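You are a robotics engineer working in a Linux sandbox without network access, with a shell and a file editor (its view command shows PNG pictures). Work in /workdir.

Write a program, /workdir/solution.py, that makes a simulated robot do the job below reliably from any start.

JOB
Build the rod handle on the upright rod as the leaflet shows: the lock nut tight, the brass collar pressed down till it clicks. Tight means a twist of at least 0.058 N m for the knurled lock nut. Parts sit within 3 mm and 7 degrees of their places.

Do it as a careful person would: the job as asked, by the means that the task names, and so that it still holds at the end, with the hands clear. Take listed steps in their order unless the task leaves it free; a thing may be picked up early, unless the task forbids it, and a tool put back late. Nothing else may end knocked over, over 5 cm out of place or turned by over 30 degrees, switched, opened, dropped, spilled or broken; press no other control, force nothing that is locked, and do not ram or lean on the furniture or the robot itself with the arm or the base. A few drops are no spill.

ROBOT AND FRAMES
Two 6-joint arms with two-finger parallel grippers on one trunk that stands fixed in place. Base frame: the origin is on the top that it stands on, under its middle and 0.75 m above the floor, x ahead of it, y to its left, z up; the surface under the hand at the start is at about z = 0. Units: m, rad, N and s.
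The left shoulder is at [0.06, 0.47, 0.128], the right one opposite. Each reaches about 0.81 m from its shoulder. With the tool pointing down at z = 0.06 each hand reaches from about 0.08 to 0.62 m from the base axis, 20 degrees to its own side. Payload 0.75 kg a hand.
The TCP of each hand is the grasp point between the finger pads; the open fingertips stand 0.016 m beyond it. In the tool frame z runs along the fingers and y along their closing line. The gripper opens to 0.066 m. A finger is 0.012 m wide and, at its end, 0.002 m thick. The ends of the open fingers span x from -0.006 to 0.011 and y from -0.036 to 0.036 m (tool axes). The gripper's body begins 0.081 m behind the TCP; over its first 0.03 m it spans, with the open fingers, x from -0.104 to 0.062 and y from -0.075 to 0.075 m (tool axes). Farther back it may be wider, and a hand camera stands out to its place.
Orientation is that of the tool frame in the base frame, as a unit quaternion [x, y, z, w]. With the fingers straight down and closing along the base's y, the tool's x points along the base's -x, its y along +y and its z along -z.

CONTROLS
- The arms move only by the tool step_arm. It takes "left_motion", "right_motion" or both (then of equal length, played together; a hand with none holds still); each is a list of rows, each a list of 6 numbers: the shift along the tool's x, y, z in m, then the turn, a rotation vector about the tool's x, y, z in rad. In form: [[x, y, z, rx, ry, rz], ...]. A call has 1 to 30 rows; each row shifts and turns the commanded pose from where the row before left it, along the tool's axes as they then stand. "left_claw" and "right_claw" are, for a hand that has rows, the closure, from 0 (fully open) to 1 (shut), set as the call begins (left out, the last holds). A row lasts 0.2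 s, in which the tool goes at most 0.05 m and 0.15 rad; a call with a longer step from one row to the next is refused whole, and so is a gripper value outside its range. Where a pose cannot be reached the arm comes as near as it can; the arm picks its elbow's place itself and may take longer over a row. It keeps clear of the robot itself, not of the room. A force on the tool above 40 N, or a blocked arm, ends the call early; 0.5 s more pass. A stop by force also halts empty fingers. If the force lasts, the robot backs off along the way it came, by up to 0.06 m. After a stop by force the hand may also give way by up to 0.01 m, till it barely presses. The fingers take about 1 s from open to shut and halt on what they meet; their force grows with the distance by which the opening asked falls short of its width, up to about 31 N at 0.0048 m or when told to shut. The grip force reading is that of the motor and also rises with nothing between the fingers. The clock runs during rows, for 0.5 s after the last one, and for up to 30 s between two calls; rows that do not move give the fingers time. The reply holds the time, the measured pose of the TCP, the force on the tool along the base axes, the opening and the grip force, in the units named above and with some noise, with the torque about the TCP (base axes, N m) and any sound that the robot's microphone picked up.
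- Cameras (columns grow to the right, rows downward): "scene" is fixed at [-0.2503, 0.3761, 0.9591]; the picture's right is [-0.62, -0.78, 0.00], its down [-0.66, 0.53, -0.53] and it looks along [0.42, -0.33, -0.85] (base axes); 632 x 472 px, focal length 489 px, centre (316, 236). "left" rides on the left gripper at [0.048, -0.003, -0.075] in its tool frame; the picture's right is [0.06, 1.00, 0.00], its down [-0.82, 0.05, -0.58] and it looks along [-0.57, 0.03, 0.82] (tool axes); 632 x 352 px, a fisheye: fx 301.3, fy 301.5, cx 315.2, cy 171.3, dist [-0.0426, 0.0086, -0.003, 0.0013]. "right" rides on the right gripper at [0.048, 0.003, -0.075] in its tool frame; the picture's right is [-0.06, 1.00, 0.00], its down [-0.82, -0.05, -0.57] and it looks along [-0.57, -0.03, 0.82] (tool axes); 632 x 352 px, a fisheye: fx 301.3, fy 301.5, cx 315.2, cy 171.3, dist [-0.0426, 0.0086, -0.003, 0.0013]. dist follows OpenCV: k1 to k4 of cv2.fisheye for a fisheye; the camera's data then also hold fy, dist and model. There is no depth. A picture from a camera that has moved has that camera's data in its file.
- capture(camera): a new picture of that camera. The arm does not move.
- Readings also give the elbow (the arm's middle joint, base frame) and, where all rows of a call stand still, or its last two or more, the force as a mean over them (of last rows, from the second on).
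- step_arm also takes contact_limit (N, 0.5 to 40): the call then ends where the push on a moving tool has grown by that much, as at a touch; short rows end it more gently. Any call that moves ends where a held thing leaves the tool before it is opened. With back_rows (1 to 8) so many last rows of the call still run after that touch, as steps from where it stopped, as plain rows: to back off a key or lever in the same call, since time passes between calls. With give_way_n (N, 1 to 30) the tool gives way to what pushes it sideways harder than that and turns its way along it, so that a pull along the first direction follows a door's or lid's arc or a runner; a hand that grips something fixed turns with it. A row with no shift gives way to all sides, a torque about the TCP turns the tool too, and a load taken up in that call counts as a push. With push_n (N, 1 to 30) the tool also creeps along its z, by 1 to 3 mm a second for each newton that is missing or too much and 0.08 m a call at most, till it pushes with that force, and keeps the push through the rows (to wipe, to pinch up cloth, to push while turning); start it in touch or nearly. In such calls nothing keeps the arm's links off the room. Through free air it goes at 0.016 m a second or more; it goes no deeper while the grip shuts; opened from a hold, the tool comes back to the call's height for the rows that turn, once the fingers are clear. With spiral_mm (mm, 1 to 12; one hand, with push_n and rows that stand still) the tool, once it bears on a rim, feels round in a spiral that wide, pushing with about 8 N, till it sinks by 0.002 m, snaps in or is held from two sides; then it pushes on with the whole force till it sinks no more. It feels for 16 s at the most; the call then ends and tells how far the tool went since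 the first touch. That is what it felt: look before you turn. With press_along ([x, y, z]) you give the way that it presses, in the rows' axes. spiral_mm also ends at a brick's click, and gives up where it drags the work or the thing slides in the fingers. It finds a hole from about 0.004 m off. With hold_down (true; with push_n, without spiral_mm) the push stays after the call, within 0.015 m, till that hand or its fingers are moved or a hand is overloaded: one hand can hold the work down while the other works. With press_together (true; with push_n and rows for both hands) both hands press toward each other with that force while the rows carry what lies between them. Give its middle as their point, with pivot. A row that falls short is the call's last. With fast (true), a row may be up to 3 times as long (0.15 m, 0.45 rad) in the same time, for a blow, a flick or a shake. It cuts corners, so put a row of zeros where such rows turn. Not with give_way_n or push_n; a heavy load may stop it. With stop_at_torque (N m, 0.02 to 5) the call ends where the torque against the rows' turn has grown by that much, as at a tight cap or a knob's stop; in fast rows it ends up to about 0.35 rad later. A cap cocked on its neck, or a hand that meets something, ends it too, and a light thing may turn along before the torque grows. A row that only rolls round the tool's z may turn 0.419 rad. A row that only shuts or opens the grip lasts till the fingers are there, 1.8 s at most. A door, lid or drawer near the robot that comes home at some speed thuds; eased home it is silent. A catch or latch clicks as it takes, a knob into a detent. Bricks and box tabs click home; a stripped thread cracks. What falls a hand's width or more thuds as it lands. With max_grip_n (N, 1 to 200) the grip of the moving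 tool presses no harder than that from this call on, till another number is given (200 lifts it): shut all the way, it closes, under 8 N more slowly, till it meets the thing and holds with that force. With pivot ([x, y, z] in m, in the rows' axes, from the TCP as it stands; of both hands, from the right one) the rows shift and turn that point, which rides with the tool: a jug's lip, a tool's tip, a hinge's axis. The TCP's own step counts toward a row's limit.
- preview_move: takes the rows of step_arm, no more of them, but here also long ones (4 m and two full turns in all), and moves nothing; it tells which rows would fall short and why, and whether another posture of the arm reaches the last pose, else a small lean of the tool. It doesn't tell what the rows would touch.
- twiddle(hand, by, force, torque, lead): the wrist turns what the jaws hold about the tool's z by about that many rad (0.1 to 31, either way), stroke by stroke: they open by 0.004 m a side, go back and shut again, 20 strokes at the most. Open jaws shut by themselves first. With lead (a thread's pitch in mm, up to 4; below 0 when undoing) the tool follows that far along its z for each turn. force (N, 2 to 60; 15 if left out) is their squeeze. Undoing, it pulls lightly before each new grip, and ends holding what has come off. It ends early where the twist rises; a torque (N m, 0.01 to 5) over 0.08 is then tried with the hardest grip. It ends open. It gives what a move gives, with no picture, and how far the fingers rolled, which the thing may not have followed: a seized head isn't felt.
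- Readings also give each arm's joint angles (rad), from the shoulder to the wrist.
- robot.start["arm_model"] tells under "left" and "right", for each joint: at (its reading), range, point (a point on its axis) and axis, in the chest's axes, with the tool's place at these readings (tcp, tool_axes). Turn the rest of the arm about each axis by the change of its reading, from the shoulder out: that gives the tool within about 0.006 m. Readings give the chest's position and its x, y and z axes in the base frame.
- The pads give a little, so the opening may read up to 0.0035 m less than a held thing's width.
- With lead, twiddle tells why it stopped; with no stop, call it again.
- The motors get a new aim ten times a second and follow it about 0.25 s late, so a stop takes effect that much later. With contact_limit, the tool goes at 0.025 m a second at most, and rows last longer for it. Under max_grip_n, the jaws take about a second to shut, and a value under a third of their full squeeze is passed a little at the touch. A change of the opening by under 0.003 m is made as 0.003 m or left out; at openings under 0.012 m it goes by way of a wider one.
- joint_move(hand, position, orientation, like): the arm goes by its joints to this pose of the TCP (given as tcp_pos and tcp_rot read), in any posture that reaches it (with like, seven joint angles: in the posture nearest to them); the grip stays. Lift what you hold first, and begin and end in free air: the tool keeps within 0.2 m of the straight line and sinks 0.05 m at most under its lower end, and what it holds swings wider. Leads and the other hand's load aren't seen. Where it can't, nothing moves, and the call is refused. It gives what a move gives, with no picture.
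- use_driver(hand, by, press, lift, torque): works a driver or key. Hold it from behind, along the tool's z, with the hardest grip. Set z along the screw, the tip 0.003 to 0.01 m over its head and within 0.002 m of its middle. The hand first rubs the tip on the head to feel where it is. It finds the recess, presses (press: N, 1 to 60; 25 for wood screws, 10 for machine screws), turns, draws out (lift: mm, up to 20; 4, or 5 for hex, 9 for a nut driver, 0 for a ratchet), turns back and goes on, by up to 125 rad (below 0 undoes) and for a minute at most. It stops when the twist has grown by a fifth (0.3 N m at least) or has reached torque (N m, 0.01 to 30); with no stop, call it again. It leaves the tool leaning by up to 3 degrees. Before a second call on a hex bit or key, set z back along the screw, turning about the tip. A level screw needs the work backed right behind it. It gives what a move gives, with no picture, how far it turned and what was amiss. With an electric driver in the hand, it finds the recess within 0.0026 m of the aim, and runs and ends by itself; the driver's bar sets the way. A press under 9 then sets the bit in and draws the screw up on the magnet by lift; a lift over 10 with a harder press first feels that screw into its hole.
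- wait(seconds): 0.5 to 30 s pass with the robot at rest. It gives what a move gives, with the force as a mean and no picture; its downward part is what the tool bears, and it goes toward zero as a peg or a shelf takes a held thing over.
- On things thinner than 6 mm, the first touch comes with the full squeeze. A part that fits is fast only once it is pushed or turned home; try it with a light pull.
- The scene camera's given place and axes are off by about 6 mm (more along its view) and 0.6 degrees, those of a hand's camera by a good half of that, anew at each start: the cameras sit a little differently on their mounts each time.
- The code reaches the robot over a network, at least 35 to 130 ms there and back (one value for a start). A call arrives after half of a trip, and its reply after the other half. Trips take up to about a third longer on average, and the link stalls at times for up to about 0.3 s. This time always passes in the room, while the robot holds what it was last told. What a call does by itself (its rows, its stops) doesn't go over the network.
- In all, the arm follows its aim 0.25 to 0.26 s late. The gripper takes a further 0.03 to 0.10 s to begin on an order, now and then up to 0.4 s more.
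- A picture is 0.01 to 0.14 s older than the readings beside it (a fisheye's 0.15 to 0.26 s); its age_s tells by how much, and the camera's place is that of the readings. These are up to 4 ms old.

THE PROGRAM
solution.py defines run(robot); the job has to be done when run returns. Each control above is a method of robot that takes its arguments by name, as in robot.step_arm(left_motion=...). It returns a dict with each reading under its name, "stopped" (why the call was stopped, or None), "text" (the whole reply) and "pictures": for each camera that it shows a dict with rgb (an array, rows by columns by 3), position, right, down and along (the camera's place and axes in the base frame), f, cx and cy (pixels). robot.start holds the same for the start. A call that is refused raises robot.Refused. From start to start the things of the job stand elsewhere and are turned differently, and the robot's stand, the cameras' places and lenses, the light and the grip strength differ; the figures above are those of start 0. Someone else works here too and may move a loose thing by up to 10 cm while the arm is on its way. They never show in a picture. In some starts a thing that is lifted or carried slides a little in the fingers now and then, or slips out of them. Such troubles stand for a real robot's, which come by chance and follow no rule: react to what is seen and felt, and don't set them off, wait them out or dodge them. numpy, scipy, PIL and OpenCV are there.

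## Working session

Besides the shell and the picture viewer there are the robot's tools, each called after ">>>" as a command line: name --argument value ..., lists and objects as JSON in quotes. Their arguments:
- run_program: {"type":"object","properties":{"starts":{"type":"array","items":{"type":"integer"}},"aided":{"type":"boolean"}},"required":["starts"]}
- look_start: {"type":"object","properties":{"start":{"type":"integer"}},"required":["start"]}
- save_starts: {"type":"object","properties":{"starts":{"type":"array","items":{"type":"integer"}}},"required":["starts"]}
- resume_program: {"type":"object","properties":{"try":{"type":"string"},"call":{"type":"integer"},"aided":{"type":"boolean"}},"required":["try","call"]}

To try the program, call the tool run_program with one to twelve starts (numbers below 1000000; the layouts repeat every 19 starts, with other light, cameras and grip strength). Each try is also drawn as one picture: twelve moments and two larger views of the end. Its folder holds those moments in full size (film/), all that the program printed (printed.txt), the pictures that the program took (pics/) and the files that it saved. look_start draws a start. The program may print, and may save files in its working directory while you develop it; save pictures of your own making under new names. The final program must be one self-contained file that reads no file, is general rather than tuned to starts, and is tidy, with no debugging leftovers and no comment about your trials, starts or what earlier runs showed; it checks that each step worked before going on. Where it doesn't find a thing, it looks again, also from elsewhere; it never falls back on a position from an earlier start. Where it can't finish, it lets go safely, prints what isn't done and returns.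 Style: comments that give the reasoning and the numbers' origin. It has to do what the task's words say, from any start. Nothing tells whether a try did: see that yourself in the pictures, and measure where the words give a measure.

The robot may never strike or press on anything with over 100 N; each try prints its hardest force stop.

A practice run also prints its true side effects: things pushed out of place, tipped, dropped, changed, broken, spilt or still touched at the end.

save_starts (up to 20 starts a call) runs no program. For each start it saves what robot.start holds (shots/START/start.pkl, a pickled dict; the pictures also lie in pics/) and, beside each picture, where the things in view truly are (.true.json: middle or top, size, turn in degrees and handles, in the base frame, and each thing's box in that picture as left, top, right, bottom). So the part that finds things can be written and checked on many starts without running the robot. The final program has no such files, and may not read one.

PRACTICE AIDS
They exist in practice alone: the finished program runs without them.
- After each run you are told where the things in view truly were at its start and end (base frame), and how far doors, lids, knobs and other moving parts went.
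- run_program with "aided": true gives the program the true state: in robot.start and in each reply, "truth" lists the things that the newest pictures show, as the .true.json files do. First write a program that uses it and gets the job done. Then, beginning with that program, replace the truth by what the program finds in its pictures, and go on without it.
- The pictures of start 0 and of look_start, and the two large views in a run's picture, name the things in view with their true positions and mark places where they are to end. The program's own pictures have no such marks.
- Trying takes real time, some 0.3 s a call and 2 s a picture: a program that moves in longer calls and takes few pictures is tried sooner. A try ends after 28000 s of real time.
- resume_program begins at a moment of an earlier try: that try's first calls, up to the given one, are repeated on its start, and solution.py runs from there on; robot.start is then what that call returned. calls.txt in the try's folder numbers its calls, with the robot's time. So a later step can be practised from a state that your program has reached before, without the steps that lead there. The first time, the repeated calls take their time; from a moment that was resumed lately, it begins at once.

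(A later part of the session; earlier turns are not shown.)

```bash
cd /workdir && cat src/60_job.py
```

```text
# ---------------------------------------------------------------------------------------------
# The job
# ---------------------------------------------------------------------------------------------

PARKED = np.array([0.0, -0.5, 1.75, 0.0, 1.88, 0.0])  # high, ahead of the arm's own shoulder
LOOKOUT = np.array([1.0, -0.3, 1.5, 0.0, 1.2, 0.0])   # as high, facing the middle of the table
OPEN_VIEW = np.radians(8)  # the fingers leave most free this far above the camera's axis
TIGHT = 0.058              # N m, from the task
ROOM_TO_GRIP = 0.014       # how much wider than a part the fingers open
# What the left camera looks at (x, y) to cover its half of the bench, and the hand's heading.
SURVEY = ((0.03, 0.07, -3.1), (0.03, 0.19, -3.2), (0.03, 0.31, -3.3), (0.15, 0.19, -2.2),
          (0.13, 0.05, -2.0), (0.02, 0.17, -2.0), (-0.11, 0.22, -2.2), (-0.10, 0.08, -2.2))
WIDE_SURVEY = ((0.28, 0.05, -1.5), (0.28, 0.25, -1.5), (0.2, 0.42, -2.0), (0.05, 0.42, -2.6),
               (-0.15, 0.3, -2.9), (-0.15, 0.15, -2.9), (0.0, 0.05, -1.6), (0.06, 0.0, -2.6))


def final_feet():
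    """The height of each part's foot in the finished handle. The hood rests on the seat's
    shoulder and the nut on the hood; all else is stacked end to end."""
    feet, top = [], FLANGE_TOP
    for kind in ORDER:
        on_seat = {'hood': 0.038, 'nut': SHAPES['hood'].height}.get(kind)
        feet.append(feet[-1] + on_seat if on_seat else top)
        top = max(top, feet[-1] + SHAPES[kind].height)
    return feet


@dataclass
class Grasp:
    worth: float
    arm: Arm
    pose: tuple
    rise: np.ndarray  # the way up from it that keeps the part between the fingers
    width: float


class Job:
    def __init__(self, robot):
        self.robot = robot
        nowhere = (np.zeros(3), np.eye(3))
        self.arms = [Arm(robot, name, nowhere) for name in ('left', 'right')]
        self.room = Room(nowhere)
        self.out = set()  # the arms that are not parked
        self.taken_from = None  # the hand's pose as it took the part that is now under way

    # Getting about ----------------------------------------------------------------------------

    def go(self, arm, posture, opening=None):
        """Travels with one arm, the other one out of the way."""
        if posture is None:
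            raise Trouble('a pose is out of reach')
        for other in self.out - {arm}:
            self.room.travel(other, PARKED)
        self.out = {arm}
        self.room.travel(arm, posture, **({} if opening is None else arm.claw(opening)))

    def viewpoint(self, arm, target, distance, heading, slant):
        """A free posture from which the camera sees the target, near to the view asked."""
        for farther in (0, 0.05, 0.1):
            for turn in (0, 0.3, -0.3, 0.6, -0.6, 1.0, -1.0, 1.5, -1.5):
                for more in (0, 0.25, -0.25):
                    ray = leaning(heading + turn, slant + more)[:, 2] * (distance + farther)
                    axes = leaning(heading + turn, slant + more + CAMERA_DIP - OPEN_VIEW)
                    q = arm.solve((target - ray - axes @ arm.camera_on_hand[0], axes))
                    if q is not None and self.room.clearance(arm, q[None], FULL_OPENING)[0] > 0.03:
                        return q
        return None

    def look_at(self, arm, target, distance, heading, slant=0.2):
        q = self.viewpoint(arm, np.array(target, float), distance, heading, slant)
        if q is None:
            return []
        self.go(arm, q, FULL_OPENING)
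        return [arm.look(self.room.top)]

    # Finding things ---------------------------------------------------------------------------

    def begin(self):
        """Raises the arms out of the scene camera's view and finds the bench in its picture, or
        else in that of a hand's camera."""
        for arm in self.arms:
            arm.follow([arm.joints - [0, 0.3, 0.1, 0, 0, 0], PARKED], **arm.claw(FULL_OPENING))
        bench = find_bench(self.robot.capture(camera='scene')['pictures']['scene'])
        for arm in self.arms:
            if bench is None:
                arm.follow([LOOKOUT])
                bench = find_bench(arm.snap())
                arm.follow([PARKED])
        if bench is None:
            raise Trouble('the rod stand is not to be seen')
        self.room.base = self.arms[0].base = self.arms[1].base = inverse(bench)

    def look_round(self):
        """Finds the leaflet and the parts. The same pictures calibrate both arms."""
        views = self.survey(SURVEY)
        self.room.leaflet = find_leaflet(views) or self.room.leaflet
        self.take_stock(views)

    def survey(self, stations):
        views = []
        for arm in self.arms:
            views += self.look_at(arm, (0, 0, 0), 0.42, -arm.side * 1.9, 0.3)
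            for x, y, heading in stations:
                views += self.look_at(arm, (x, arm.side * y, 0), 0.29, arm.side * heading)
        return views

    def take_stock(self, views, middle=(0.08, 0), half_sizes=(0.31, 0.52)):
        """Brings the list of loose parts up to date with the views. Returns those seen."""
        for view in views:
            mark_things(view, self.room)
        gone = [part for part in self.room.loose if sum(
            view.thing[view.silhouette(part.rims())].sum() for view in views) < -100]
        found = find_parts(views, sorted(set(ORDER)), middle, half_sizes)
        self.room.loose = found + [part for part in self.room.loose if part not in gone and all(
            norm(part.centre - other.centre) > 0.016 for other in found)]
        return found

    def single_out(self, kind):
        """A loose part of this kind, just seen from close by. One that has been moved is sought
        round its last place, then all over the bench, and then beyond it."""
        surveys = [SURVEY, WIDE_SURVEY]
        for _ in range(8):
            known = [part for part in self.room.loose if part.kind == kind]
            if not known:
                if not surveys:
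                    break
                self.take_stock(self.survey(surveys.pop(0)))
                continue
            grasp, part = max(((self.plan(part), part) for part in known),
                              key=lambda pair: pair[0].worth if pair[0] else -np.inf)
            arm = grasp.arm if grasp else self.arms[int(part.centre[1] < 0)]
            for distance, half_size in ((0.16 + part.shape.height / 2, 0.05), (0.3, 0.14)):
                views = [view for heading in (-1.7, -3.2) for view in
                         self.look_at(arm, part.centre, distance, arm.side * heading, 0.4)]
                found = self.take_stock(views, part.centre, (half_size, half_size))
                for seen in found:
                    if seen.kind == kind and norm(seen.centre - part.centre) < 0.025:
                        return seen
            if part in self.room.loose:
                self.room.loose.remove(part)
        raise Trouble(f'no {SHAPES[kind].name} is to be seen')

    # Taking a part ----------------------------------------------------------------------------

    def plan(self, part):
        """The best grasp of a part, or None. The fingers close across its axis, and the hand
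        leans at least 45 degrees from that axis, so that the rod will pass before the camera."""
        # The seat is taken by its barrel or its thread, a ring as low as can be.
        levels = (0.021, 0.045) if part.kind == 'seat' else (0.002, 0.0035, 0.005)
        ends = (1, -1) if part.shape.reversible else (1,)
        options = []
        for end, (lean, past), (rank, level), heading, arm in product(
                ends, ((45, 0.002), (60, 0.004), (75, 0.006), (90, 0.007), (100, 0.007)),
                enumerate(levels), np.radians(np.arange(0, 360, 15)), self.arms):
            frame = frame_on(end * part.axis) @ about(2, heading)
            axes = frame @ leaning(0, np.radians(lean))
            level -= part.shape.height / 2
            pose = (part.centre + frame @ [past, 0, level] - axes @ FINGER_TIP_LOW, axes)
            q = arm.solve(pose) if axes[2, 2] < -0.6 else None
            if q is not None:
                # Best is a level closing line, and a posture far from the joints' limits and
                # near those in which the arm was calibrated.
                worth = (-1.5 * rank - (lean - 45) / 20 - 4 * abs(axes[2, 1])
                         - 15 * max(0.2 - np.minimum(q - JOINT_LOW, JOINT_HIGH - q).min(), 0)
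                         - 0.7 * abs(q[2:] - [1.7, 0.4, 1.2, 1.6]).sum())
                options.append(Grasp(worth, arm, pose, unit(UP - axes[2, 1] * axes[:, 1]),
                                     2 * np.interp(level, *part.shape.profile.T)))
        best = None
        for grasp in sorted(options, key=lambda grasp: -grasp.worth):
            if best and grasp.worth < best.worth:
                break
            arm, (position, axes) = grasp.arm, grasp.pose
            way = arm.line((position + grasp.rise * 0.06, axes), grasp.pose, 0.016)
            if way is None:
                continue
            fingers = finger_balls(*(grasp.width + np.linspace(0, ROOM_TO_GRIP, 3)))
            ground, others = self.room.gaps(arm, way, fingers, spare=part)
            # Enough is 1.7 mm under the fingertips, 5 mm beside them and 12 mm round the hand.
            gap = min(ground.min() / 0.0017, others.min() / 0.005,
                      self.room.body_gap(arm, way).min() / 0.012, 1)
            grasp.worth -= 10 * (1 - gap)
            if gap > 0.25 and (best is None or grasp.worth > best.worth):
                best = grasp
        return best

    def take(self, part):
        """Picks the part up, looking at it twice more on the way. Returns the arm."""
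        grasp = self.plan(part)
        if grasp is None:
            raise Trouble(f'the {part.shape.name} lies where the fingers cannot get at it')
        arm, (position, axes) = grasp.arm, grasp.pose
        self.go(arm, arm.solve((position + grasp.rise * 0.045, axes)), grasp.width + ROOM_TO_GRIP)
        seen, tip = part, np.array(FINGER_TIP_LOW)
        for above, within in ((0.018, (0.0015, 0.0015, 0.003)), (0, (0.0012, 0.0012, 0.0008))):
            seen = fit_part(seen, [arm.look(self.room.top)], (8, 5, 3, 2),
                            (0.002, 0.002, 0.0003, 0.003))
            if seen.score < 0.25:
                raise Trouble(f'the {part.shape.name} is no longer where it was')
            pose = (position + seen.centre - part.centre + grasp.rise * above, axes)
            arm.glide((pose[0] + grasp.rise * 0.001, axes), 0.006)
            if arm.settle(pose, tip, np.array(within)) > 0.005:
                raise Trouble(f'the fingers did not get round the {part.shape.name}')
        arm.grip(0)
        if abs(arm.opening - grasp.width + 0.0015) > 0.0035:  # the pads give up to 3.5 mm
            raise Trouble(f'the fingers did not close on the {part.shape.name}')
        self.room.loose = [other for other in self.room.loose if other is not part]
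        self.taken_from = arm.hand()
        held = seen.moved(inverse(arm.hand()))
        # The flat pads centre the part and set its axis square to their closing line.
        arm.held = Part(part.kind, held.centre * [1, 0, 1], unit(held.axis * [1, 0, 1]))
        if part.shape.reversible and held.axis[0] < 0:
            arm.held.axis *= -1
        on_rod = norm(part.centre[:2]) < 0.01
        arm.shift(UP * (ROD_TOP + 0.03 - part.foot[2]) if on_rod else grasp.rise * 0.045, 0.01)
        self.measure(arm)
        return arm

    def measure(self, arm):
        """Looks how the part sits in the fingers now, for it may have slid. Returns how far its
        foot has moved."""
        if arm.opening < 0.012:
            raise Trouble(f'the {arm.held.shape.name} has slipped out')
        view = arm.look(self.room.top)
        known = arm.carried()
        best = fit_part(known, [view], (12, 8, 5, 3, 2, 2), (0.003, 0.003, 0.001, 0.005))
        turned = fit_part(best, [view], (4, 3, 2, 2))
        # Seen nearly along the axis, a rim is easily taken for the other one, 1.3 mm beside it.
        if (norm(turned.axis - best.axis) * best.shape.height > 0.0016
                and turned.score > best.score + 0.04):
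            best = turned
        if best.score < 0.5:  # a good fit scores 0.6 to 0.9
            closing = arm.hand()[1][:, 1]
            for turn, shift in product((0, -0.3, 0.3, -0.6, 0.6), (0, -0.005, 0.005)):
                guess = Part(known.kind, known.centre + np.cross(closing, known.axis) * shift,
                             rotation(closing * turn) @ known.axis)
                other = fit_part(guess, [view], (12, 8, 5, 3, 2, 2))
                best = other if other.score > best.score + 0.08 else best
        if best.score < 0.25:
            raise Trouble(f'the {known.shape.name} is not to be seen in the fingers')
        arm.held = best.moved(inverse(arm.hand()))
        return norm(best.foot - known.foot)

    # Threading --------------------------------------------------------------------------------

    @staticmethod
    def upright(arm, heading, foot):
        """The hand's pose in which the held part stands upright with its foot there."""
        lean = np.arctan2(arm.held.axis[0], -arm.held.axis[2])
        axes = leaning(heading, lean)
        axes = swing(axes @ arm.held.axis, UP) @ axes
        return foot - axes @ arm.held.foot, axes

    def rod_heading(self, arm):
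        """A heading in which the hand can bring its part over the rod. Along the board the camera
        sees the most of it, and slightly toward the trunk the wrist is well bent."""
        for turn in (0, 0.25, -0.25, 0.5, -0.5, 0.8, -0.8, 1.2, -1.2):
            heading = -arm.side * (1.92 + turn)
            way = arm.line(*(self.upright(arm, heading, UP * (ROD_TOP + z)) for z in (0.04, -0.05)),
                           0.01)
            if way is not None and self.room.body_gap(arm, way).min() > 0.004:
                return heading
        raise Trouble('the part cannot be brought over the rod as it is held')

    def slip_over(self, arm, heading, mouth, depth):
        """Lowers the held part over an end (a point) by the depth. It goes in short steps, each
        steered anew, since the arm drifts by millimetres on a longer one. Where the part
        catches, it is lifted, measured and tried again slightly to one side."""
        for aside in [0 * UP] * 2 + list(circle(0 * UP, 0.0008)[::6]):
            target = mouth + aside
            arm.glide(self.upright(arm, heading, target + UP * 0.006), 0.008)
            arm.settle(self.upright(arm, heading, target + UP * 0.003), arm.held.foot,
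                       np.array([0.0007, 0.0007, 0.002]))
            free, lag = (arm.aim, arm.slack), 0.0
            foot = arm.carried().foot
            # The arm gives about 2 N a mm: 6 mm of lag is a clear but gentle touch.
            while foot[2] > mouth[2] - depth + 0.001 and lag < 0.006:
                step = np.r_[np.clip(0.7 * (target - foot)[:2], -0.0008, 0.0008), -0.0025]
                arm.glide(self.upright(arm, heading, foot + step))
                wanted, foot = foot + step, arm.carried().foot
                lag = max(lag + foot[2] - wanted[2], 0)
            self.measure(arm)
            part = arm.carried()
            if (part.foot[2] < mouth[2] - depth + 0.003 and norm((part.foot - mouth)[:2]) < 0.003
                    and angle_between(part.axis, UP) < 0.2):
                return
            if lag > 0.003:
                arm.send([free[0]])
                arm.slack = free[1]
            arm.shift(UP * (mouth[2] + 0.008 - arm.carried().rims()[:, 2].min()), 0.004)
            self.measure(arm)
        raise Trouble(f'the {arm.held.shape.name} does not go on')

    def thread(self, arm, foot):
        """Puts the held part on the rod and leads it down to near its place."""
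        kind, heading = arm.held.kind, self.rod_heading(arm)
        ahead = about(2, heading)[:, 0]
        # From just before the rod, one picture shows both the part and the rod's tip.
        self.go(arm, arm.solve(self.upright(arm, heading, UP * (ROD_TOP + 0.02) - ahead * 0.038)))
        self.measure(arm)
        for _ in range(3):
            arm.glide(self.upright(arm, heading, UP * (ROD_TOP + 0.01) - ahead * 0.026))
            if self.measure(arm) < 0.001:
                break
        # The close-fitting collar would only cant in the fingers; let go, it slides on by itself.
        depth = {'seat': 0.025, 'collar': 0.006}.get(kind, 0.014)
        self.slip_over(arm, heading, UP * ROD_TOP, depth)
        if kind in ('hood', 'nut'):
            arm.glide(self.upright(arm, heading, UP * (self.room.top + 0.012)), 0.008)
            self.measure(arm)
            self.slip_over(arm, heading, UP * self.room.top, 0.008)
        elif kind != 'collar':
            way = [arm.solve(self.upright(arm, heading, UP * z))
                   for z in np.arange(foot + 0.004, arm.carried().foot[2], 0.008)[::-1]]
            arm.follow(list(takewhile(
                lambda q: q is not None and self.room.body_gap(arm, q[None])[0] > 0.003, way)))
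        return heading

    def let_go(self, arm):
        """Opens the fingers and takes them away: back from round the rod, or else upward."""
        arm.grip(min(max(arm.opening, 0.03) + ROOM_TO_GRIP, FULL_OPENING), max_grip_n=200)
        arm.held = None
        position, axes = arm.hand()
        if norm(position[:2]) > 0.03:
            if self.room.clearance(arm, arm.joints[None], arm.opening)[0] < 0.01:
                arm.shift(UP * 0.04, 0.01)
        elif axes[2, 2] < -0.95:  # the hand stands over the rod
            arm.shift(UP * 0.025, 0.008)
            arm.shift(axes[:, 0] * 0.045, 0.008)
        else:
            arm.shift(UP * 0.01 - unit(np.cross(UP, axes[:, 1])) * 0.045, 0.01)

    def find_on_rod(self, arm, kind, foot):
        """The part as it is seen from the side on the rod, in its place or above it, or None."""
        shape, top, views = SHAPES[kind], self.room.top, []
        # With its wide bore, the hood or the nut may also lie off centre on the seat's end.
        feet = np.r_[np.outer(np.arange(foot, ROD_TOP, 0.003), UP),
                     circle(UP * max(top, foot), 0.7 * (shape.bore - ROD_RADIUS))[::3]]
        middles = feet + UP * shape.height / 2
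        self.room.top = max(top, foot + shape.height + 0.005)
        try:
            for heading in (1.92, 1.2):  # a doubtful sight is checked from elsewhere
                views += self.look_at(arm, middles[0], 0.17, -arm.side * heading, 0.9)
                fits = [fit_part(Part(kind, middle, UP), views, (4, 3, 2), (0.002, 0.002, 0.003, 0.01))
                        for middle in middles]
                dbg('on rod', sorted({(round(float(p.score), 2), round((p.foot[2] - foot) * 1e3)) for p in fits})[:-9:-1])
                best = max(fits, key=lambda part: part.score)
                if best.score > 0.55:
                    break
        finally:
            self.room.top = top
        return best if best.score > 0.42 else None

    def put_on(self, kind, foot):
        """Puts one part in its place on the rod. One that stays too high is put on anew."""
        # Till they are driven home, the nut rests 4.5 mm and the collar 1.5 mm high.
        highest = foot + 0.003 + {'nut': 0.0045, 'collar': 0.0015}.get(kind, 0)
        # One that left the fingers early may have slid down the rod by itself.
        part = self.find_on_rod(self.nearer_first()[0], kind, foot) if self.taken_from else None
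        if part is None or part.foot[2] > highest:
            arm = self.take(part or self.single_out(kind))
            self.thread(arm, foot)
            self.let_go(arm)
            part = self.find_on_rod(arm, kind, foot)
            if part is None or part.foot[2] > highest:
                raise Trouble(f'the {SHAPES[kind].name} is not in its place')
        self.room.top, self.taken_from = max(self.room.top, foot + SHAPES[kind].height), None

    # The nut and the collar -------------------------------------------------------------------

    def nearer_first(self):
        return sorted(self.arms, key=lambda arm: norm(arm.base[0] + arm.base[1] @ arm.shoulder))

    def tighten(self, foot):
        """Screws the nut down. The seat would spin along, so the other hand holds it."""
        turner, holder = self.nearer_first()
        # The fingers point straight down, their tips 4 mm above the hood. Their pads lie mostly
        # to the camera's side of the wrist's axis, so the nut is taken a little to that side.
        pinch, tips = np.array([0.001, 0, 0.016]), UP * (foot + 0.004)
        axes = leaning(turner.side * np.radians(70), 0)  # the hand's long back faces away
        above = tips - axes @ pinch + UP * 0.025
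        self.go(turner, turner.solve((above + axes[:, 0] * 0.045, axes)), 0.05)
        turner.look(self.room.top)
        turner.glide((above, axes), 0.008)
        turner.glide((above - UP * 0.023, axes), 0.008)
        rolled_at_first = turner.joints[5]
        self.hold_seat(holder, foot - 0.03)
        for stroke in range(14):
            turner.roll(turner.side * (turner.joints[5] - 0.9) - 1.5, 0.4)
            turner.look(self.room.top)
            axes = swing(turner.hand()[1][:, 2], -UP) @ turner.hand()[1]
            if turner.settle((tips - axes @ pinch, axes), pinch, np.array([7, 7, 12]) / 1e4) > 0.003:
                raise Trouble('the fingers did not get round the nut')
            # Seven strokes seat the nut; if more are needed, the light grip is slipping.
            tight = self.turn_nut(turner, 10 + 3 * max(stroke - 7, 0))
            turner.grip(0.04)
            if tight:
                break
        turner.roll(turner.side * (turner.joints[5] - rolled_at_first), 0.4)
        self.withdraw()
        nut = self.find_on_rod(turner, 'nut', foot)
        if not tight or nut is None or nut.foot[2] > foot + 0.0025:
            raise Trouble('the nut is not tight')

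    def hold_seat(self, arm, height):
        axes = leaning(-arm.side * 1.92, np.radians(80))  # nearly level, under the other hand
        pose = (UP * height - axes @ [0.003, 0, 0.006], axes)
        posture = arm.solve((pose[0] - axes[:, 2] * 0.05, axes))
        if posture is None:
            raise Trouble('the seat is out of reach')
        self.out.add(arm)
        self.room.travel(arm, posture, **arm.claw(0.05))
        arm.look(self.room.top)
        arm.glide(pose, 0.008)
        arm.look(self.room.top)
        arm.settle(pose, UP * 0.006, np.array([0.0006, 0.0015, 0.0015]))
        arm.grip(0)
        if not 0.018 < arm.opening < 0.026:
            raise Trouble('the fingers did not close on the seat')
        arm.shift(-UP * 0.002)  # a slight push steadies the stand

    @staticmethod
    def turn_nut(arm, squeeze):
        """One stroke of the wrist. Tells whether the nut is tight. A 10 N grip slips at about
        0.15 N m, which is well over the twist asked and keeps the thread from harm."""
        arm.grip(0, max_grip_n=squeeze)
        if not 0.023 < arm.opening < 0.03:
            raise Trouble('the fingers did not close on the nut')
        stopped = arm.roll(3.0, 0.2, stop_at_torque=0.07)
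        dbg('stroke', arm.joints[5], stopped, arm.opening, arm.reply[arm.name + '_ft_torque'])
        if not stopped:
            return False
        twists = []
        for _ in range(4):
            arm.roll(0.04, 0.04)
            twists.append(arm.reply[arm.name + '_ft_torque'][2])
        dbg('twists', twists)
        return np.mean(twists) > TIGHT + 0.04  # the wrist's own friction reads as 0.04 at most

    def press_collar(self, foot):
        """Presses the collar down till it clicks, with a fingertip on each side of the rod."""
        arm = self.nearer_first()[0]
        collar = self.find_on_rod(arm, 'collar', foot)
        if collar is None:
            raise Trouble('the collar is not to be seen on the rod')
        tip, top = np.array(FINGER_TIP_LOW), UP * (collar.foot[2] + collar.shape.height)
        axes = leaning(-arm.side * 1.92, np.radians(45))
        self.go(arm, arm.solve((top + UP * 0.035 - axes @ tip, axes)), 2 * ROD_RADIUS + 0.0015)
        for above in (0.012, 0.003):
            arm.look(self.room.top)
            pose = (top + UP * above - axes @ tip, axes)
            arm.glide((pose[0] + UP * 0.002, axes), 0.004)
            if arm.settle(pose, tip, np.array([0.0007, 0.0012, 0.002])) > 0.004:
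                raise Trouble('the fingertips did not get beside the rod')
        # Lowering the soft arm's command would also drag the rod sideways and tip the stand, so
        # each joint is given just its share of an upright force. Push fits take 24 N at most.
        rest, arm.heard = arm.aim - arm.slack, ''
        for force in range(4, 32, 3):
            arm.send([rest + arm.leaning_on(top, -UP * force)] * 2)
            miss = compose(arm.hand(), (tip, axes))[0] - top
            dbg('press', force, miss * 1e3, arm.reply[arm.name + '_ft_force'], arm.opening, arm.heard)
            if 'snap' in arm.heard or miss[2] < -0.005 or norm(miss[:2]) > 0.004:
                break
        arm.send([rest])
        arm.slack = np.zeros(6)
        self.let_go(arm)
        if 'snap' not in arm.heard:
            raise Trouble('the collar did not click')

    # Troubles ---------------------------------------------------------------------------------

    def withdraw(self):
        """Ends whatever the hands are about. A part that is not on the rod yet is put back."""
        for arm in self.nearer_first()[::-1]:
            if arm not in self.out:
                continue
            if arm.opening < 0.012:
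                arm.held = None
            if arm.held and (norm(arm.carried().foot[:2]) > 0.008 or arm.carried().foot[2] > ROD_TOP - TAPER):
                position, axes = self.taken_from
                rims = arm.held.moved(self.taken_from).rims()
                position = position + UP * (0.001 + max((ground_height(rims) - rims[:, 2]).max(), 0))
                self.go(arm, arm.solve((position + UP * 0.04, axes)))
                arm.glide((position, axes), 0.006)
            self.let_go(arm)

    def persist(self, step, *arguments):
        """Does a step, withdrawing and beginning it again after each trouble."""
        for tries_left in range(5, -1, -1):
            try:
                return step(*arguments)
            except Trouble as trouble:
                dbg('TROUBLE', traceback.format_exc())
                if not tries_left:
                    raise
                print(f'Trying again: {trouble}')
                with suppress(Trouble):
                    self.withdraw()

    def park(self):
        with suppress(Trouble):
            self.withdraw()
        for arm in self.out:
            with suppress(Trouble):
                self.room.travel(arm, PARKED)


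def steps_of(job):
    steps = [('finding the rod', job.begin), ('finding the parts', job.look_round)]
    for kind, foot in zip(ORDER, final_feet()):
        steps.append((f'the {SHAPES[kind].name}', job.put_on, kind, foot))
        if kind == 'nut':
            steps.append(('tightening the nut', job.tighten, foot))
    return steps + [('pressing the collar home', job.press_collar, foot)]


def run(robot):
    job = Job(robot)
    steps = steps_of(job)
    try:
        while steps:
            job.persist(*steps[0][1:])
            steps.pop(0)
        print('The handle is built.')
    except Trouble as trouble:
        print(f'Giving up: {trouble}. Not done:', ', '.join(step[0] for step in steps))
    job.park()
```

```bash
cd /workdir && cat dev/rec.py dev/sum.sh dev/tr.sh dev/seg.sh dev/mv.py dev/d5.py dev/ed.py; sed -n 108,135p src/40_arm.py
```

```text
# ---- development only ----
import pickle, time, traceback, zlib
np.set_printoptions(suppress=True, linewidth=200, precision=4)
LOG = []
T0 = time.time()
class Rec:
    def __init__(s, robot):
        s._r = robot; s.start = robot.start; s.Refused = robot.Refused; s.truth = robot.start.get('truth'); s.n = 0; s.t = 0
    def __getattr__(s, name):
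        def call(**kw):
            r = getattr(s._r, name)(**kw); s.n += 1; s.t = r.get('time', s.t)
            if name == 'capture' and r.get('truth'): s.truth = r['truth']
            LOG.append(dict(call=name, kw=kw, n=s.n, r={k: v for k, v in r.items() if k != 'pictures'}))
            ex = [l for l in r['text'].split('\n') if not l.startswith(('left_', 'right_', 'time', 'chest', 'right joints', 'left joints', 'taken'))]
            if ex: dbg('   >>', name, ex)
            return r
        return call
DBG = open('debug.txt', 'w')
REC = None
def dbg(*a):
    print(f'[{REC.n} {REC.t:.0f}s {time.time()-T0:.0f}r]', *a, file=DBG, flush=True)
_look = Arm.look
_snap = Arm.snap
def snap(self):
    self._pic = _snap(self); self._before = self.camera_model(self.joints, self.errors); return self._pic
Arm.snap = snap
def look(self, bare_from):
    v = _look(self, bare_from); picture, before = self._pic, self._before
    v.n = REC.n
    LOG.append(dict(call='view', n=REC.n, arm=self.name, picture=picture, pose=v.pose, before=before, free=np.packbits(v.free), truth=REC.truth, held=self.held and (self.held.kind, self.held.centre, self.held.axis),
                    hand=self.hand(), joints=self.joints, opening=self.opening, top=bare_from, base=self.base, coh=self.camera_on_hand, matches=v.matches))
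    dbg('   look', self.name, 'matches', v.matches, 'corr', ((v.pose[0] - before[0]) * 1e3).round(1), np.degrees(rotation_vector(v.pose[1] @ before[1].T)).round(2))
    return v
Arm.look = look
_run = run
def run(robot):
    global REC
    REC = Rec(robot)
    try: _run(REC)
    finally: pickle.dump(LOG, open('log.pkl', 'wb'))
NAMES = {s.name: k for k, s in SHAPES.items()}
ORIGIN = {}
def truths(kind=None):
    out = []
    for t in REC.truth or []:
        if t['name'] in ('rod stand', 'rod work board'):
            c = np.array(t['centre'])
            if t['name'] in ORIGIN and norm(ORIGIN[t['name']] - c) > 0: dbg('   MOVED', t['name'], c, t['yaw'], t['tilt'])
            ORIGIN[t['name']] = c
    for t in REC.truth or []:
        if t['name'] in NAMES and kind in (None, NAMES[t['name']]) and 'rod stand' in ORIGIN:
            out.append((NAMES[t['name']], np.array(t['centre']) - ORIGIN['rod stand'] * [1, 1, 0], t))
    return out
def versus(tag, p):
    T = truths(p.kind); s = ''
    if T:
        k, c, t = min(T, key=lambda x: norm(x[1] - p.centre)); s = f"err {((p.centre - c) * 1e3).round(1)} true tilt {t['tilt']} yaw {t['yaw']}"
    dbg('  ', tag, p.kind, (p.centre * 1e3).round(1), 'tilt %.1f score %.2f' % (np.degrees(angle_between(p.axis, UP)), p.score), s)
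def wrap(cls, name, after):
    f = getattr(cls, name)
    def g(self, *a, **k):
        r = f(self, *a, **k); after(self, r, *a, **k); return r
    setattr(cls, name, g)
wrap(Job, 'single_out', lambda j, r, kind: versus('SINGLED', r))
def _after_measure(j, r, arm):
    versus('measure moved %.1f lean %.0f op %.1f' % (r * 1e3, np.degrees(np.arctan2(arm.held.axis[0], -arm.held.axis[2])), arm.opening * 1e3), arm.carried())
    LOG.append(dict(call='fit', n=REC.n, part=(arm.held.kind, arm.carried().centre, arm.carried().axis)))
wrap(Job, 'measure', _after_measure)
wrap(Job, 'plan', lambda j, g, p: dbg('   plan', p.kind, p.centre, g and (g.arm.name, round(g.worth, 1), g.pose[1][:, 2].round(2), g.arm.solve(g.pose).round(1))))
wrap(Job, 'take_stock', lambda j, r, *a: dbg('   stock', [(p.kind, round(float(p.score), 2)) for p in r], len(j.room.loose)))
wrap(Arm, 'settle', lambda a, r, pose, point, *x: dbg('   settle', 'OFF' * int(r > 0.0025), (norm(a.jacobian(a.joints)[:3] @ a.strain) * 1e3).round(1), ((a.hand()[0] + a.hand()[1] @ point - pose[0] - pose[1] @ point) * 1e3).round(1)))
wrap(Arm, 'follow', lambda a, r, *x, **k: a.held and norm(a.carried().foot[:2]) < 0.01 and dbg('      foot', (a.carried().foot * 1e3).round(1), a.reply[a.name + '_ft_force']))
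wrap(Job, 'find_on_rod', lambda j, r, arm, kind, foot: (LOG.append(dict(call='onrod', n=REC.n, kind=kind, foot=foot)), dbg('STACK', kind, r and (round((r.foot[2] - foot) * 1e3, 1), round(r.score, 2)), [(k, c * 1e3, t['tilt'], t['foot_top_z']) for k, c, t in sorted(truths(), key=lambda x: x[1][2]) if norm(c[:2]) < 0.02][-1:])))
def _state(job):
    P = lambda p: p and (p.kind, p.centre, p.axis, p.score)
    return dict(arms=[{k: (P(v) if k == 'held' else v) for k, v in a.__dict__.items() if k not in ('robot', 'reply')} for a in job.arms],
                room={k: ([P(p) for p in v] if k == 'loose' else v) for k, v in job.room.__dict__.items()}, out=[a.name for a in job.out])
STEP = [0]
def _after_step(job, r, *a):
    STEP[0] += 1; dbg('CHECKPOINT', STEP[0], a[1:]); pickle.dump((STEP[0], _state(job)), open(f'state{REC.n}.pkl', 'wb'))
wrap(Job, 'persist', _after_step)
def resume(path, only=None):
    """Skips to the step after a checkpoint."""
    global steps_of
    _steps = steps_of
    def steps_of(job):
        n, s = pickle.load(open(path, 'rb')); STEP[0] = n
        for a, d in zip(job.arms, s['arms']): a.__dict__.update(d); a.held = d['held'] and Part(*d['held'])
        job.room.__dict__.update(s['room']); job.room.loose = [Part(*p) for p in s['room']['loose']]
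        job.out = {a for a in job.arms if a.name in s['out']}
        return _steps(job)[n:] if only is None else [_steps(job)[i] for i in only]
def only(*idx):
    global steps_of
    _steps = steps_of
    steps_of = lambda job: [_steps(job)[i] for i in idx]
for d in /workdir/runs/$1*; do echo "== $(basename $d)"; grep "Trouble:\|Error\|>>\|MOVED\|twists\|OFF" $d/debug.txt | grep -v ">> [a-z_]* \['stops so far[^']*'\]" | sed 's/np.float64//g; s/array//g; s/  */ /g; s/ [0-9]*s [0-9]*r\]/]/' | cut -c1-150 | head -${2:-14}; grep STACK $d/debug.txt | sed 's/np.float64//g; s/.*STACK//; s/\[.*//; s/[(),]//g' | tr -d '\n'; echo; done
# lines before each trouble
grep "^\[" /workdir/runs/$1*/debug.txt | grep -B${2:-8} "TROUBLE" | sed 's/np.float64//g; s/array//g; s/  */ /g' | cut -c1-190
# run, from, to
grep "^\[" /workdir/runs/$1*/debug.txt | grep -v "N'\]$" | awk -v a=$2 -v b=$3 '{n=substr($1,2)+0; if(n>=a&&n<=b)print}' | sed 's/np.float64//g; s/array//g; s/  */ /g; s/ [0-9]*s [0-9]*r\]/]/; s/hand out of reach, approached as far as the arm can//' | cut -c1-${4:-170}
exec(open('/workdir/dev/lib.py').read())
L=load(sys.argv[1]); a,b=int(sys.argv[2]),int(sys.argv[3])
for e in L:
    if a<=e['n']<=b and e['call']=='step_arm':
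        h='left' if 'left_motion' in e['kw'] else 'right'; r=e['r']
        print(e['n'],h[0],len(e['kw'][h+'_motion']),r[h+'_tcp_pos'],np.delete(r[h+'_joint angles'],2).round(2),r[h+'_ft_force'],r[h+'_opening'])
exec(open('/workdir/dev/lib.py').read())
def track(run,h):
    L=[e for e in load(run) if e['call']=='step_arm' and h+'_motion' in e['kw']]
    arm=Arm(Fake(start(0)),h,(np.zeros(3),np.eye(3))); T=None; out=[]
    for e in L:
        arm.read(e['r'])
        if T is None or e['r']['stopped'] or 'out of reach' in e['r']['text']: T=arm.chain(arm.joints)[:2]
        else:
            for r in e['kw'][h+'_motion']: T=compose(T,(np.array(r[:3]),rotation(r[3:])))
        out.append((e['n'],arm.unchain(*T),arm.joints,len(e['kw'][h+'_motion'])))
    return [np.array(c) for c in zip(*out)]
if __name__=='__main__':
  for run in sys.argv[1:]:
    for h in ('left','right'):
        n,a,q,k=track(run,h); lag=a-q; dq=np.diff(q,axis=0); s=''
        for j in range(6):
            v=[(lag[i+1,j]-lag[i,j])*np.sign(dq[i,j])/2*1e3 for i in range(1,len(dq)) if dq[i,j]*dq[i-1,j]<0 and min(abs(dq[i,j]),abs(dq[i-1,j]))>1.2e-3 and abs(dq[i]).max()<0.06]
            s+=' %5.1f±%3.1f(%2d)'%(np.median(v),np.median(abs(v-np.median(v)))*1.5,len(v)) if v else ' '*14
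        print(run,h[0],s)
def sub(f, a, b, n=1):
    s = open(f).read(); assert s.count(a) >= 1, (f, a); open(f, 'w').write(s.replace(a, b) if n == 0 else s.replace(a, b, n))
def between(f, a, b, new):
    s = open(f).read(); i = s.index(a); j = s.index(b, i) if b else len(s); open(f, 'w').write(s[:i] + new + s[j:])
B, V, F, A, R, J, D = 'src/10_base.py src/20_view.py src/30_find.py src/40_arm.py src/50_room.py src/60_job.py dev/rec.py'.split()
        return q if np.all(q > JOINT_LOW) and np.all(q < JOINT_HIGH) else None

    def line(self, start, end, step):
        """Postures along the straight way between two poses, or None."""
        turn = rotation_vector(end[1] @ start[1].T)
        count = int(max(norm(end[0] - start[0]) / step, norm(turn) / 0.08)) + 1
        way = [self.solve(nudged(start, np.r_[end[0] - start[0], turn] * t))
               for t in np.arange(1, count + 1) / count]
        if any(q is None for q in way) or np.any(abs(np.diff(way, axis=0)) > 1):
            return None
        return np.array(way)

    # Seeing -----------------------------------------------------------------------------------

    def look(self, bare_from):
        """Takes a picture, locates it on the bench and improves the arm's model with it."""
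        picture = self.snap()
        if not self.sightings:
            first = self.robot.start['pictures'][self.name]
            self.camera_on_hand = locate_on_hand([View(p, self.mount) for p in (picture, first)],
                                                 self.opening)
        doubt = max(0.015 / (1 + len(self.sightings)), 0.0015)
        view = View(picture, self.camera_model(self.joints, self.errors))
        hand = compose(view.pose, inverse(self.camera_on_hand))
        for corners in (FINGER_BLADE, FINGER_KNUCKLE):
            for side in (-1, 1):
                finger = finger_points(corners, self.opening, side) @ hand[1].T + hand[0]
                view.free[view.silhouette(finger, 3)] = 0
```

```bash
cd /workdir && ls runs/022_start48 | head -40; cat runs/022_start48/printed.txt; sh dev/sum.sh 022_start48 2>&1 | tail -30
```

```text
calls.txt
debug.txt
film
film.png
log.pkl
pics
printed.txt
solution.py
state101.pkl
state141.pkl
state182.pkl
state225.pkl
state274.pkl
state3.pkl
state315.pkl
state362.pkl
state433.pkl
state489.pkl
state58.pkl
state583.pkl
state628.pkl
state688.pkl
Trying again: the sliding hood is no longer where it was
Trying again: the arm did not arrive
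Trying again: the arm did not arrive
Trying again: the arm did not arrive
Trying again: the arm did not arrive
Trying again: the arm did not arrive
Giving up: the arm did not arrive. Not done: the cork nose cone, the brass collar, pressing the collar home
== 022_start48
[70] settle OFF 0.8 [ 0.1 -0.3 2.8]
[285] settle OFF 0.8 [ 1.2 0.9 -2. ]
<run_path>.Trouble: the sliding hood is no longer where it was
[444] settle OFF 1.1 [-0.4 -0.1 -3. ]
[568] >> step_arm ['stopped in row 6 (right hand): the torque grew by the amount asked; the commanded pose is now the measured one']
[572] twists [0.16, 0.17, 0.16, 0.15]
<run_path>.Trouble: the arm did not arrive
<run_path>.Trouble: the arm did not arrive
<run_path>.Trouble: the arm did not arrive
<run_path>.Trouble: the arm did not arrive
<run_path>.Trouble: the arm did not arrive
<run_path>.Trouble: the arm did not arrive
 rubber 0.5 0.75  pale -0.1 0.78  pale 0.2 0.63  dark -1.2 0.6  pale -0.6 0.74  dark -1.2 0.72  seat -1.3 0.62  hood -1.1 0.6  nut 3.5 0.69  nut -0.5 0.61  dark -0.6 0.75  pale -0.2 0.78 
```

```bash
cd /workdir && sh dev/seg.sh 022_start48 686 760 200; python3 dev/mv.py 022_start48 680 760; grep -A14 TROUBLE runs/022_start48/debug.txt | sed -n 16,50p | cut -c1-150
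```

```text
[688] look left matches 241 corr [-0.1 0. 0.1] [ 0.09 -0.02 -0.01]
[688] on rod [(0.78, 0), (0.77, 0), (0.76, 0), (0.75, 0), (0.3, 13), (0.3, 12), (0.29, 11), (0.23, 45)]
[688] STACK pale ((-0.2), (0.78)) [('pale', ([ 0., 0., 196.]), 0, [0.19, 0.203])]
[688] CHECKPOINT 14 ('pale', (0.1902))
[688] plan cone [ 0.045 -0.2049 0.0204] ('right', (-1.3), ([-0.69, 0.16, -0.71]), ([0.4, 0.3, 2.1, 0.4, 1.4, 0.4]))
[692] look right matches 86 corr [0.3 0. 0.1] [-0.01 0.02 0.03]
[695] look right matches 96 corr [-0.3 -0.2 -0.3] [-0.06 0.01 0.02]
[695] stock [('cone', 1.5)] 2
[695] SINGLED cone [ 45.2 -205.2 21.8] tilt 0.0 score 1.50 err [ 0.2 -0.2 1.8] true tilt 0 yaw -90.0
[695] plan cone [ 0.0452 -0.2052 0.0218] ('right', (-1.3), ([-0.7 , 0.11, -0.71]), ([0.4, 0.3, 2.1, 0.4, 1.4, 0.4]))
[698] look right matches 39 corr [-0.1 0. -0.1] [-0.06 -0.02 -0.03]
[699] settle 0.0 [-0.5 -0.7 -0. ]
[701] look right matches 26 corr [-0.2 0.2 0.2] [ 0.01 -0.01 0. ]
[706] settle 2.0 [ 0.1 0. -0.6]
[710] look right matches 36 corr [-0. -0.1 -0.2] [-0.03 0. 0.02]
[710] measure moved 0.7 lean 45 op 28.5 cone [ 46.1 -206.2 65.1] tilt 0.2 score 0.61 err [ 0.1 -0.2 0.1] true tilt 0 yaw -90.0
[713] look right matches 222 corr [ 0.2 -0.4 0.1] [ 0.06 0.01 -0.01]
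[713] measure moved 0.7 lean 45 op 28.5 cone [ 16.1 -43.9 271.6] tilt 0.5 score 0.66 err [ 0.1 -0.9 0.6] true tilt 0 yaw -152.0
[716] look right matches 166 corr [ 0.3 -0.2 0.5] [ 0.02 -0.02 0. ]
[716] measure moved 0.2 lean 45 op 28.5 cone [ 7. -22.3 262.1] tilt 0.5 score 0.61 err [-0. -0.3 0.1] true tilt 1 yaw -151.0
[717] foot [ -1.7 1.4 244.2] [-5.6, -9.0, -5.2]
[718] foot [ -1.4 -0. 240.2] [2.7, 2.2, 5.0]
[719] foot [ -1.7 -0.3 239.3] [1.3, 2.9, 5.2]
[720] foot [ 0.2 -0.2 241.6] [-6.5, -7.3, -4.3]
[720] settle 3.0 [ 0.2 -0.2 -0.4]
[721] foot [ 0.7 -0.7 238.8] [7.1, 10.5, 5.1]
[722] foot [ 0.5 0.6 235.5] [1.5, -0.3, 7.4]
[723] foot [ 0.1 1. 235.2] [3.2, -0.9, 12.1]
[724] foot [ 0. 0.2 230.3] [2.3, 0.3, 5.6]
[725] foot [ 0.5 0.3 227.8] [6.3, 9.0, 4.4]
[726] foot [ 0.1 0.5 224.1] [2.5, -2.4, 6.6]
[728] look right matches 167 corr [ 0.1 -0.1 0.3] [-0.01 0.03 -0.03]
[728] measure moved 0.8 lean 45 op 28.5 cone [ -0.5 1.2 233.3] tilt 0.1 score 0.56 err [-0.5 0.2 0.3] true tilt 3 yaw -150.0
[729] foot [ -0.2 0.3 207.7] [2.6, 4.6, 7.0]
[734] look right matches 241 corr [-0.2 0.2 0. ] [-0.08 0.04 -0.08]
[734] on rod [(0.41, 0), (0.4, 1), (0.4, 0), (0.27, 8), (0.27, 7), (0.13, 27), (0.11, 20), (0.1, 32)]
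[736] TROUBLE Traceback (most recent call last):
[739] TROUBLE Traceback (most recent call last):
[743] look right matches 250 corr [-0.3 0.1 0.2] [-0.06 -0. 0.01]
[743] on rod [(0.45, 0), (0.44, 1), (0.44, 0), (0.43, 0), (0.42, 0), (0.27, 8), (0.25, 8), (0.09, 36)]
[745] TROUBLE Traceback (most recent call last):
[748] TROUBLE Traceback (most recent call last):
[752] look right matches 251 corr [-0.3 -0. 0.2] [-0.01 -0.04 -0.04]
[752] on rod [(0.44, 0), (0.43, 1), (0.43, 0), (0.42, 0), (0.3, 7), (0.29, 8), (0.11, 12), (0.09, 36)]
[754] TROUBLE Traceback (most recent call last):
[757] TROUBLE Traceback (most recent call last):
680 l 1 [0.1927, -0.0822, 0.2285] [1.15 0.4  1.19 0.62 1.1  2.17] [4.1, -8.5, 7.4] 0.0279
683 l 4 [0.1921, -0.0823, 0.2045] [1.15 0.4  1.27 0.65 1.03 2.11] [2.5, -2.4, 5.7] 0.0279
684 l 5 [0.1909, -0.0824, 0.2029] [1.15 0.4  1.28 0.66 1.03 2.1 ] [-0.5, 1.6, 4.0] 0.044
685 l 5 [0.2062, -0.0416, 0.2099] [1.08 0.3  1.42 0.7  1.06 2.02] [7.9, -16.7, 1.7] 0.044
686 l 8 [0.2011, -0.0281, 0.2462] [0.96 0.22 1.81 1.65 1.05 1.13] [9.1, -12.9, -2.5] 0.066
689 l 19 [0.2588, 0.4747, 0.3158] [-0.06 -0.51  1.75  0.04  1.85 -0.04] [1.9, -0.3, -6.9] 0.066
690 r 15 [0.2262, -0.323, 0.0982] [ 0.17 -0.39  2.56  0.72  1.11  1.23] [1.1, -0.6, 6.3] 0.066
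693 r 12 [0.2663, -0.3046, 0.0901] [0.46 0.33 1.85 0.29 1.78 0.37] [-10.8, -5.7, 0.0] 0.066
696 r 3 [0.2368, -0.3049, 0.0729] [0.43 0.21 2.07 0.39 1.57 0.45] [10.7, 4.9, -2.4] 0.044
699 r 5 [0.2364, -0.3063, 0.0445] [0.42 0.28 2.1  0.4  1.48 0.42] [3.8, 2.3, 4.9] 0.044
702 r 3 [0.2363, -0.3055, 0.0248] [0.42 0.33 2.11 0.4  1.43 0.4 ] [2.1, -0.2, 5.0] 0.044
703 r 1 [0.2372, -0.3044, 0.0243] [0.42 0.33 2.1  0.41 1.43 0.4 ] [-7.2, -3.3, 0.4] 0.044
704 r 1 [0.2371, -0.3054, 0.0251] [0.42 0.33 2.1  0.41 1.44 0.4 ] [-2.9, -0.6, -6.1] 0.044
705 r 1 [0.2371, -0.3059, 0.025] [0.42 0.33 2.1  0.4  1.44 0.4 ] [-3.5, -1.5, -8.1] 0.044
706 r 1 [0.2371, -0.3057, 0.0254] [0.42 0.33 2.1  0.4  1.44 0.4 ] [-0.9, -0.6, -7.3] 0.044
707 r 5 [0.2373, -0.3056, 0.0263] [0.42 0.33 2.1  0.4  1.44 0.39] [-1.1, 0.7, -1.1] 0.0285
708 r 5 [0.2374, -0.3067, 0.0701] [0.42 0.22 2.07 0.4  1.57 0.44] [-2.8, 0.1, -8.1] 0.0285
711 r 10 [0.2013, -0.1516, 0.2738] [ 0.77 -0.3   1.93  0.76  1.24  1.87] [1.2, -0.8, -6.2] 0.0285
714 r 2 [0.1922, -0.13, 0.267] [ 0.85 -0.28  1.94  0.76  1.16  1.89] [-4.2, -7.3, -2.8] 0.0285
717 r 4 [0.1834, -0.1056, 0.2591] [ 0.93 -0.22  1.91  0.74  1.1   1.95] [-5.6, -9.0, -5.2] 0.0285
718 r 1 [0.1836, -0.1069, 0.2552] [ 0.93 -0.22  1.91  0.73  1.09  1.95] [2.7, 2.2, 5.0] 0.0285
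719 r 1 [0.1833, -0.1072, 0.2543] [ 0.93 -0.22  1.92  0.73  1.09  1.94] [1.3, 2.9, 5.2] 0.0285
720 r 1 [0.1852, -0.1072, 0.2565] [ 0.92 -0.22  1.91  0.74  1.1   1.93] [-6.5, -7.3, -4.3] 0.0285
721 r 1 [0.1857, -0.1078, 0.2537] [ 0.92 -0.22  1.93  0.75  1.09  1.92] [7.1, 10.5, 5.1] 0.0285
722 r 1 [0.1855, -0.1065, 0.2504] [ 0.92 -0.22  1.94  0.76  1.07  1.91] [1.5, -0.3, 7.4] 0.0285
723 r 1 [0.1852, -0.1061, 0.25] [ 0.92 -0.22  1.94  0.77  1.07  1.91] [3.2, -0.9, 12.1] 0.0285
724 r 1 [0.1851, -0.1067, 0.2452] [ 0.92 -0.22  1.95  0.76  1.07  1.9 ] [2.3, 0.3, 5.6] 0.0285
725 r 1 [0.1855, -0.1067, 0.2427] [ 0.92 -0.22  1.96  0.77  1.06  1.89] [6.3, 9.0, 4.4] 0.0285
726 r 1 [0.1851, -0.1065, 0.239] [ 0.92 -0.21  1.97  0.77  1.05  1.88] [2.5, -2.4, 6.6] 0.0285
729 r 3 [0.1854, -0.1076, 0.2229] [ 0.92 -0.21  2.02  0.8   1.    1.83] [2.6, 4.6, 7.0] 0.0285
730 r 5 [0.1853, -0.1076, 0.2224] [ 0.92 -0.21  2.02  0.8   1.    1.83] [2.3, 2.6, 3.7] 0.0446
731 r 5 [0.1996, -0.1495, 0.23] [ 0.78 -0.29  2.07  0.81  1.12  1.75] [6.6, 8.8, 2.8] 0.0446
732 r 9 [0.2, -0.1641, 0.2512] [ 0.53 -0.26  2.33  1.47  1.34  1.15] [1.0, 2.2, 4.9] 0.0654
735 r 30 [0.278, -0.2388, 0.1943] [ 1.1  -0.6   2.54 -1.12  0.52 -0.23] [4.7, 9.3, 2.5] 0.0654
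736 r 13 [0.152, -0.1617, 0.2551] [ 1.36 -0.74  2.64 -2.44  0.19 -0.62] [0.0, 11.6, 1.5] 0.0654
737 r 5 [0.1511, -0.1618, 0.2547] [ 1.36 -0.74  2.64 -2.46  0.19 -0.61] [-1.1, 10.8, 1.5] 0.0654
738 r 30 [0.1738, -0.2441, 0.118] [ 0.79 -0.4   2.41  0.48  1.01  0.4 ] [-8.3, -5.1, -4.2] 0.0654
739 r 13 [0.2068, -0.1517, 0.2887] [ 0.55 -0.24  2.31  1.66  1.38  0.96] [-9.1, -3.8, -3.4] 0.0654
740 r 5 [0.2077, -0.1514, 0.2902] [ 0.55 -0.24  2.3   1.66  1.38  0.97] [-5.3, -1.1, -1.6] 0.0654
741 r 3 [0.203, -0.1619, 0.2582] [ 0.53 -0.26  2.32  1.49  1.34  1.13] [9.4, 6.3, -0.2] 0.0654
744 r 30 [0.2759, -0.2361, 0.1947] [ 1.1  -0.6   2.55 -1.12  0.5  -0.22] [5.2, 8.9, 2.4] 0.0654
745 r 13 [0.1504, -0.1615, 0.2566] [ 1.36 -0.74  2.64 -2.45  0.18 -0.61] [2.2, 10.5, 2.8] 0.0654
746 r 5 [0.1495, -0.1617, 0.2559] [ 1.36 -0.74  2.64 -2.45  0.18 -0.62] [1.9, 8.6, 2.0] 0.0654
747 r 30 [0.1725, -0.2423, 0.1199] [ 0.8  -0.41  2.41  0.48  1.    0.4 ] [-6.8, -5.5, -3.8] 0.0654
748 r 13 [0.2036, -0.1531, 0.2912] [ 0.55 -0.26  2.31  1.66  1.38  0.96] [-8.4, -4.3, -1.8] 0.0654
749 r 5 [0.204, -0.153, 0.2919] [ 0.55 -0.26  2.31  1.66  1.38  0.96] [-4.4, -2.9, -0.9] 0.0654
750 r 3 [0.2014, -0.1618, 0.2589] [ 0.53 -0.27  2.32  1.49  1.33  1.14] [10.4, 6.0, 0.2] 0.0654
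753 r 30 [0.2755, -0.2357, 0.1956] [ 1.1  -0.6   2.54 -1.11  0.5  -0.23] [4.4, 7.3, 2.9] 0.0654
754 r 13 [0.1514, -0.1599, 0.2561] [ 1.36 -0.73  2.64 -2.46  0.19 -0.6 ] [1.6, 9.8, 2.6] 0.0654
755 r 5 [0.1508, -0.1601, 0.2557] [ 1.36 -0.73  2.64 -2.47  0.19 -0.6 ] [1.6, 9.6, 3.5] 0.0654
756 r 30 [0.1734, -0.2401, 0.1207] [ 0.79 -0.4   2.41  0.5   1.01  0.38] [-7.5, -4.7, -3.6] 0.0654
757 r 13 [0.2073, -0.1497, 0.2937] [ 0.56 -0.25  2.3   1.67  1.37  0.95] [-9.6, -3.3, -3.2] 0.0654
758 r 5 [0.2086, -0.1496, 0.2948] [ 0.55 -0.25  2.3   1.68  1.37  0.95] [-7.8, -3.2, -1.9] 0.0654
759 r 18 [0.2594, -0.4638, 0.3125] [-0.   -0.5   1.76  0.04  1.85 -0.02] [0.4, 1.3, -7.9] 0.0654
--
[736 956s 1985r] TROUBLE Traceback (most recent call last):
  File "solution.py", line 1622, in persist
    return step(*arguments)
  File "solution.py", line 1495, in put_on
    part = self.find_on_rod(arm, kind, foot)
  File "solution.py", line 1721, in g
    r = f(self, *a, **k); after(self, r, *a, **k); return r
  File "solution.py", line 1474, in find_on_rod
    views += self.look_at(arm, middles[0], 0.17, -arm.side * heading, 0.9)
             ~~~~~~~~~~~~^^^^^^^^^^^^^^^^^^^^^^^^^^^^^^^^^^^^^^^^^^^^^^^^^
  File "solution.py", line 1205, in look_at
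    self.go(arm, q, FULL_OPENING)
    ~~~~~~~^^^^^^^^^^^^^^^^^^^^^^
  File "solution.py", line 1187, in go
    self.room.travel(arm, posture, **({} if opening is None else arm.claw(opening)))
--
[739 968s 1996r] TROUBLE Traceback (most recent call last):
  File "solution.py", line 1622, in persist
    return step(*arguments)
  File "solution.py", line 1490, in put_on
    part = self.find_on_rod(self.nearer_first()[0], kind, foot) if self.taken_from else None
           ~~~~~~~~~~~~~~~~^^^^^^^^^^^^^^^^^^^^^^^^^^^^^^^^^^^^
  File "solution.py", line 1721, in g
    r = f(self, *a, **k); after(self, r, *a, **k); return r
  File "solution.py", line 1474, in find_on_rod
    views += self.look_at(arm, middles[0], 0.17, -arm.side * heading, 0.9)
             ~~~~~~~~~~~~^^^^^^^^^^^^^^^^^^^^^^^^^^^^^^^^^^^^^^^^^^^^^^^^^
  File "solution.py", line 1205, in look_at
    self.go(arm, q, FULL_OPENING)
    ~~~~~~~^^^^^^^^^^^^^^^^^^^^^^
  File "solution.py", line 1187, in go
--
[745 982s 2009r] TROUBLE Traceback (most recent call last):
  File "solution.py", line 1622, in persist
```

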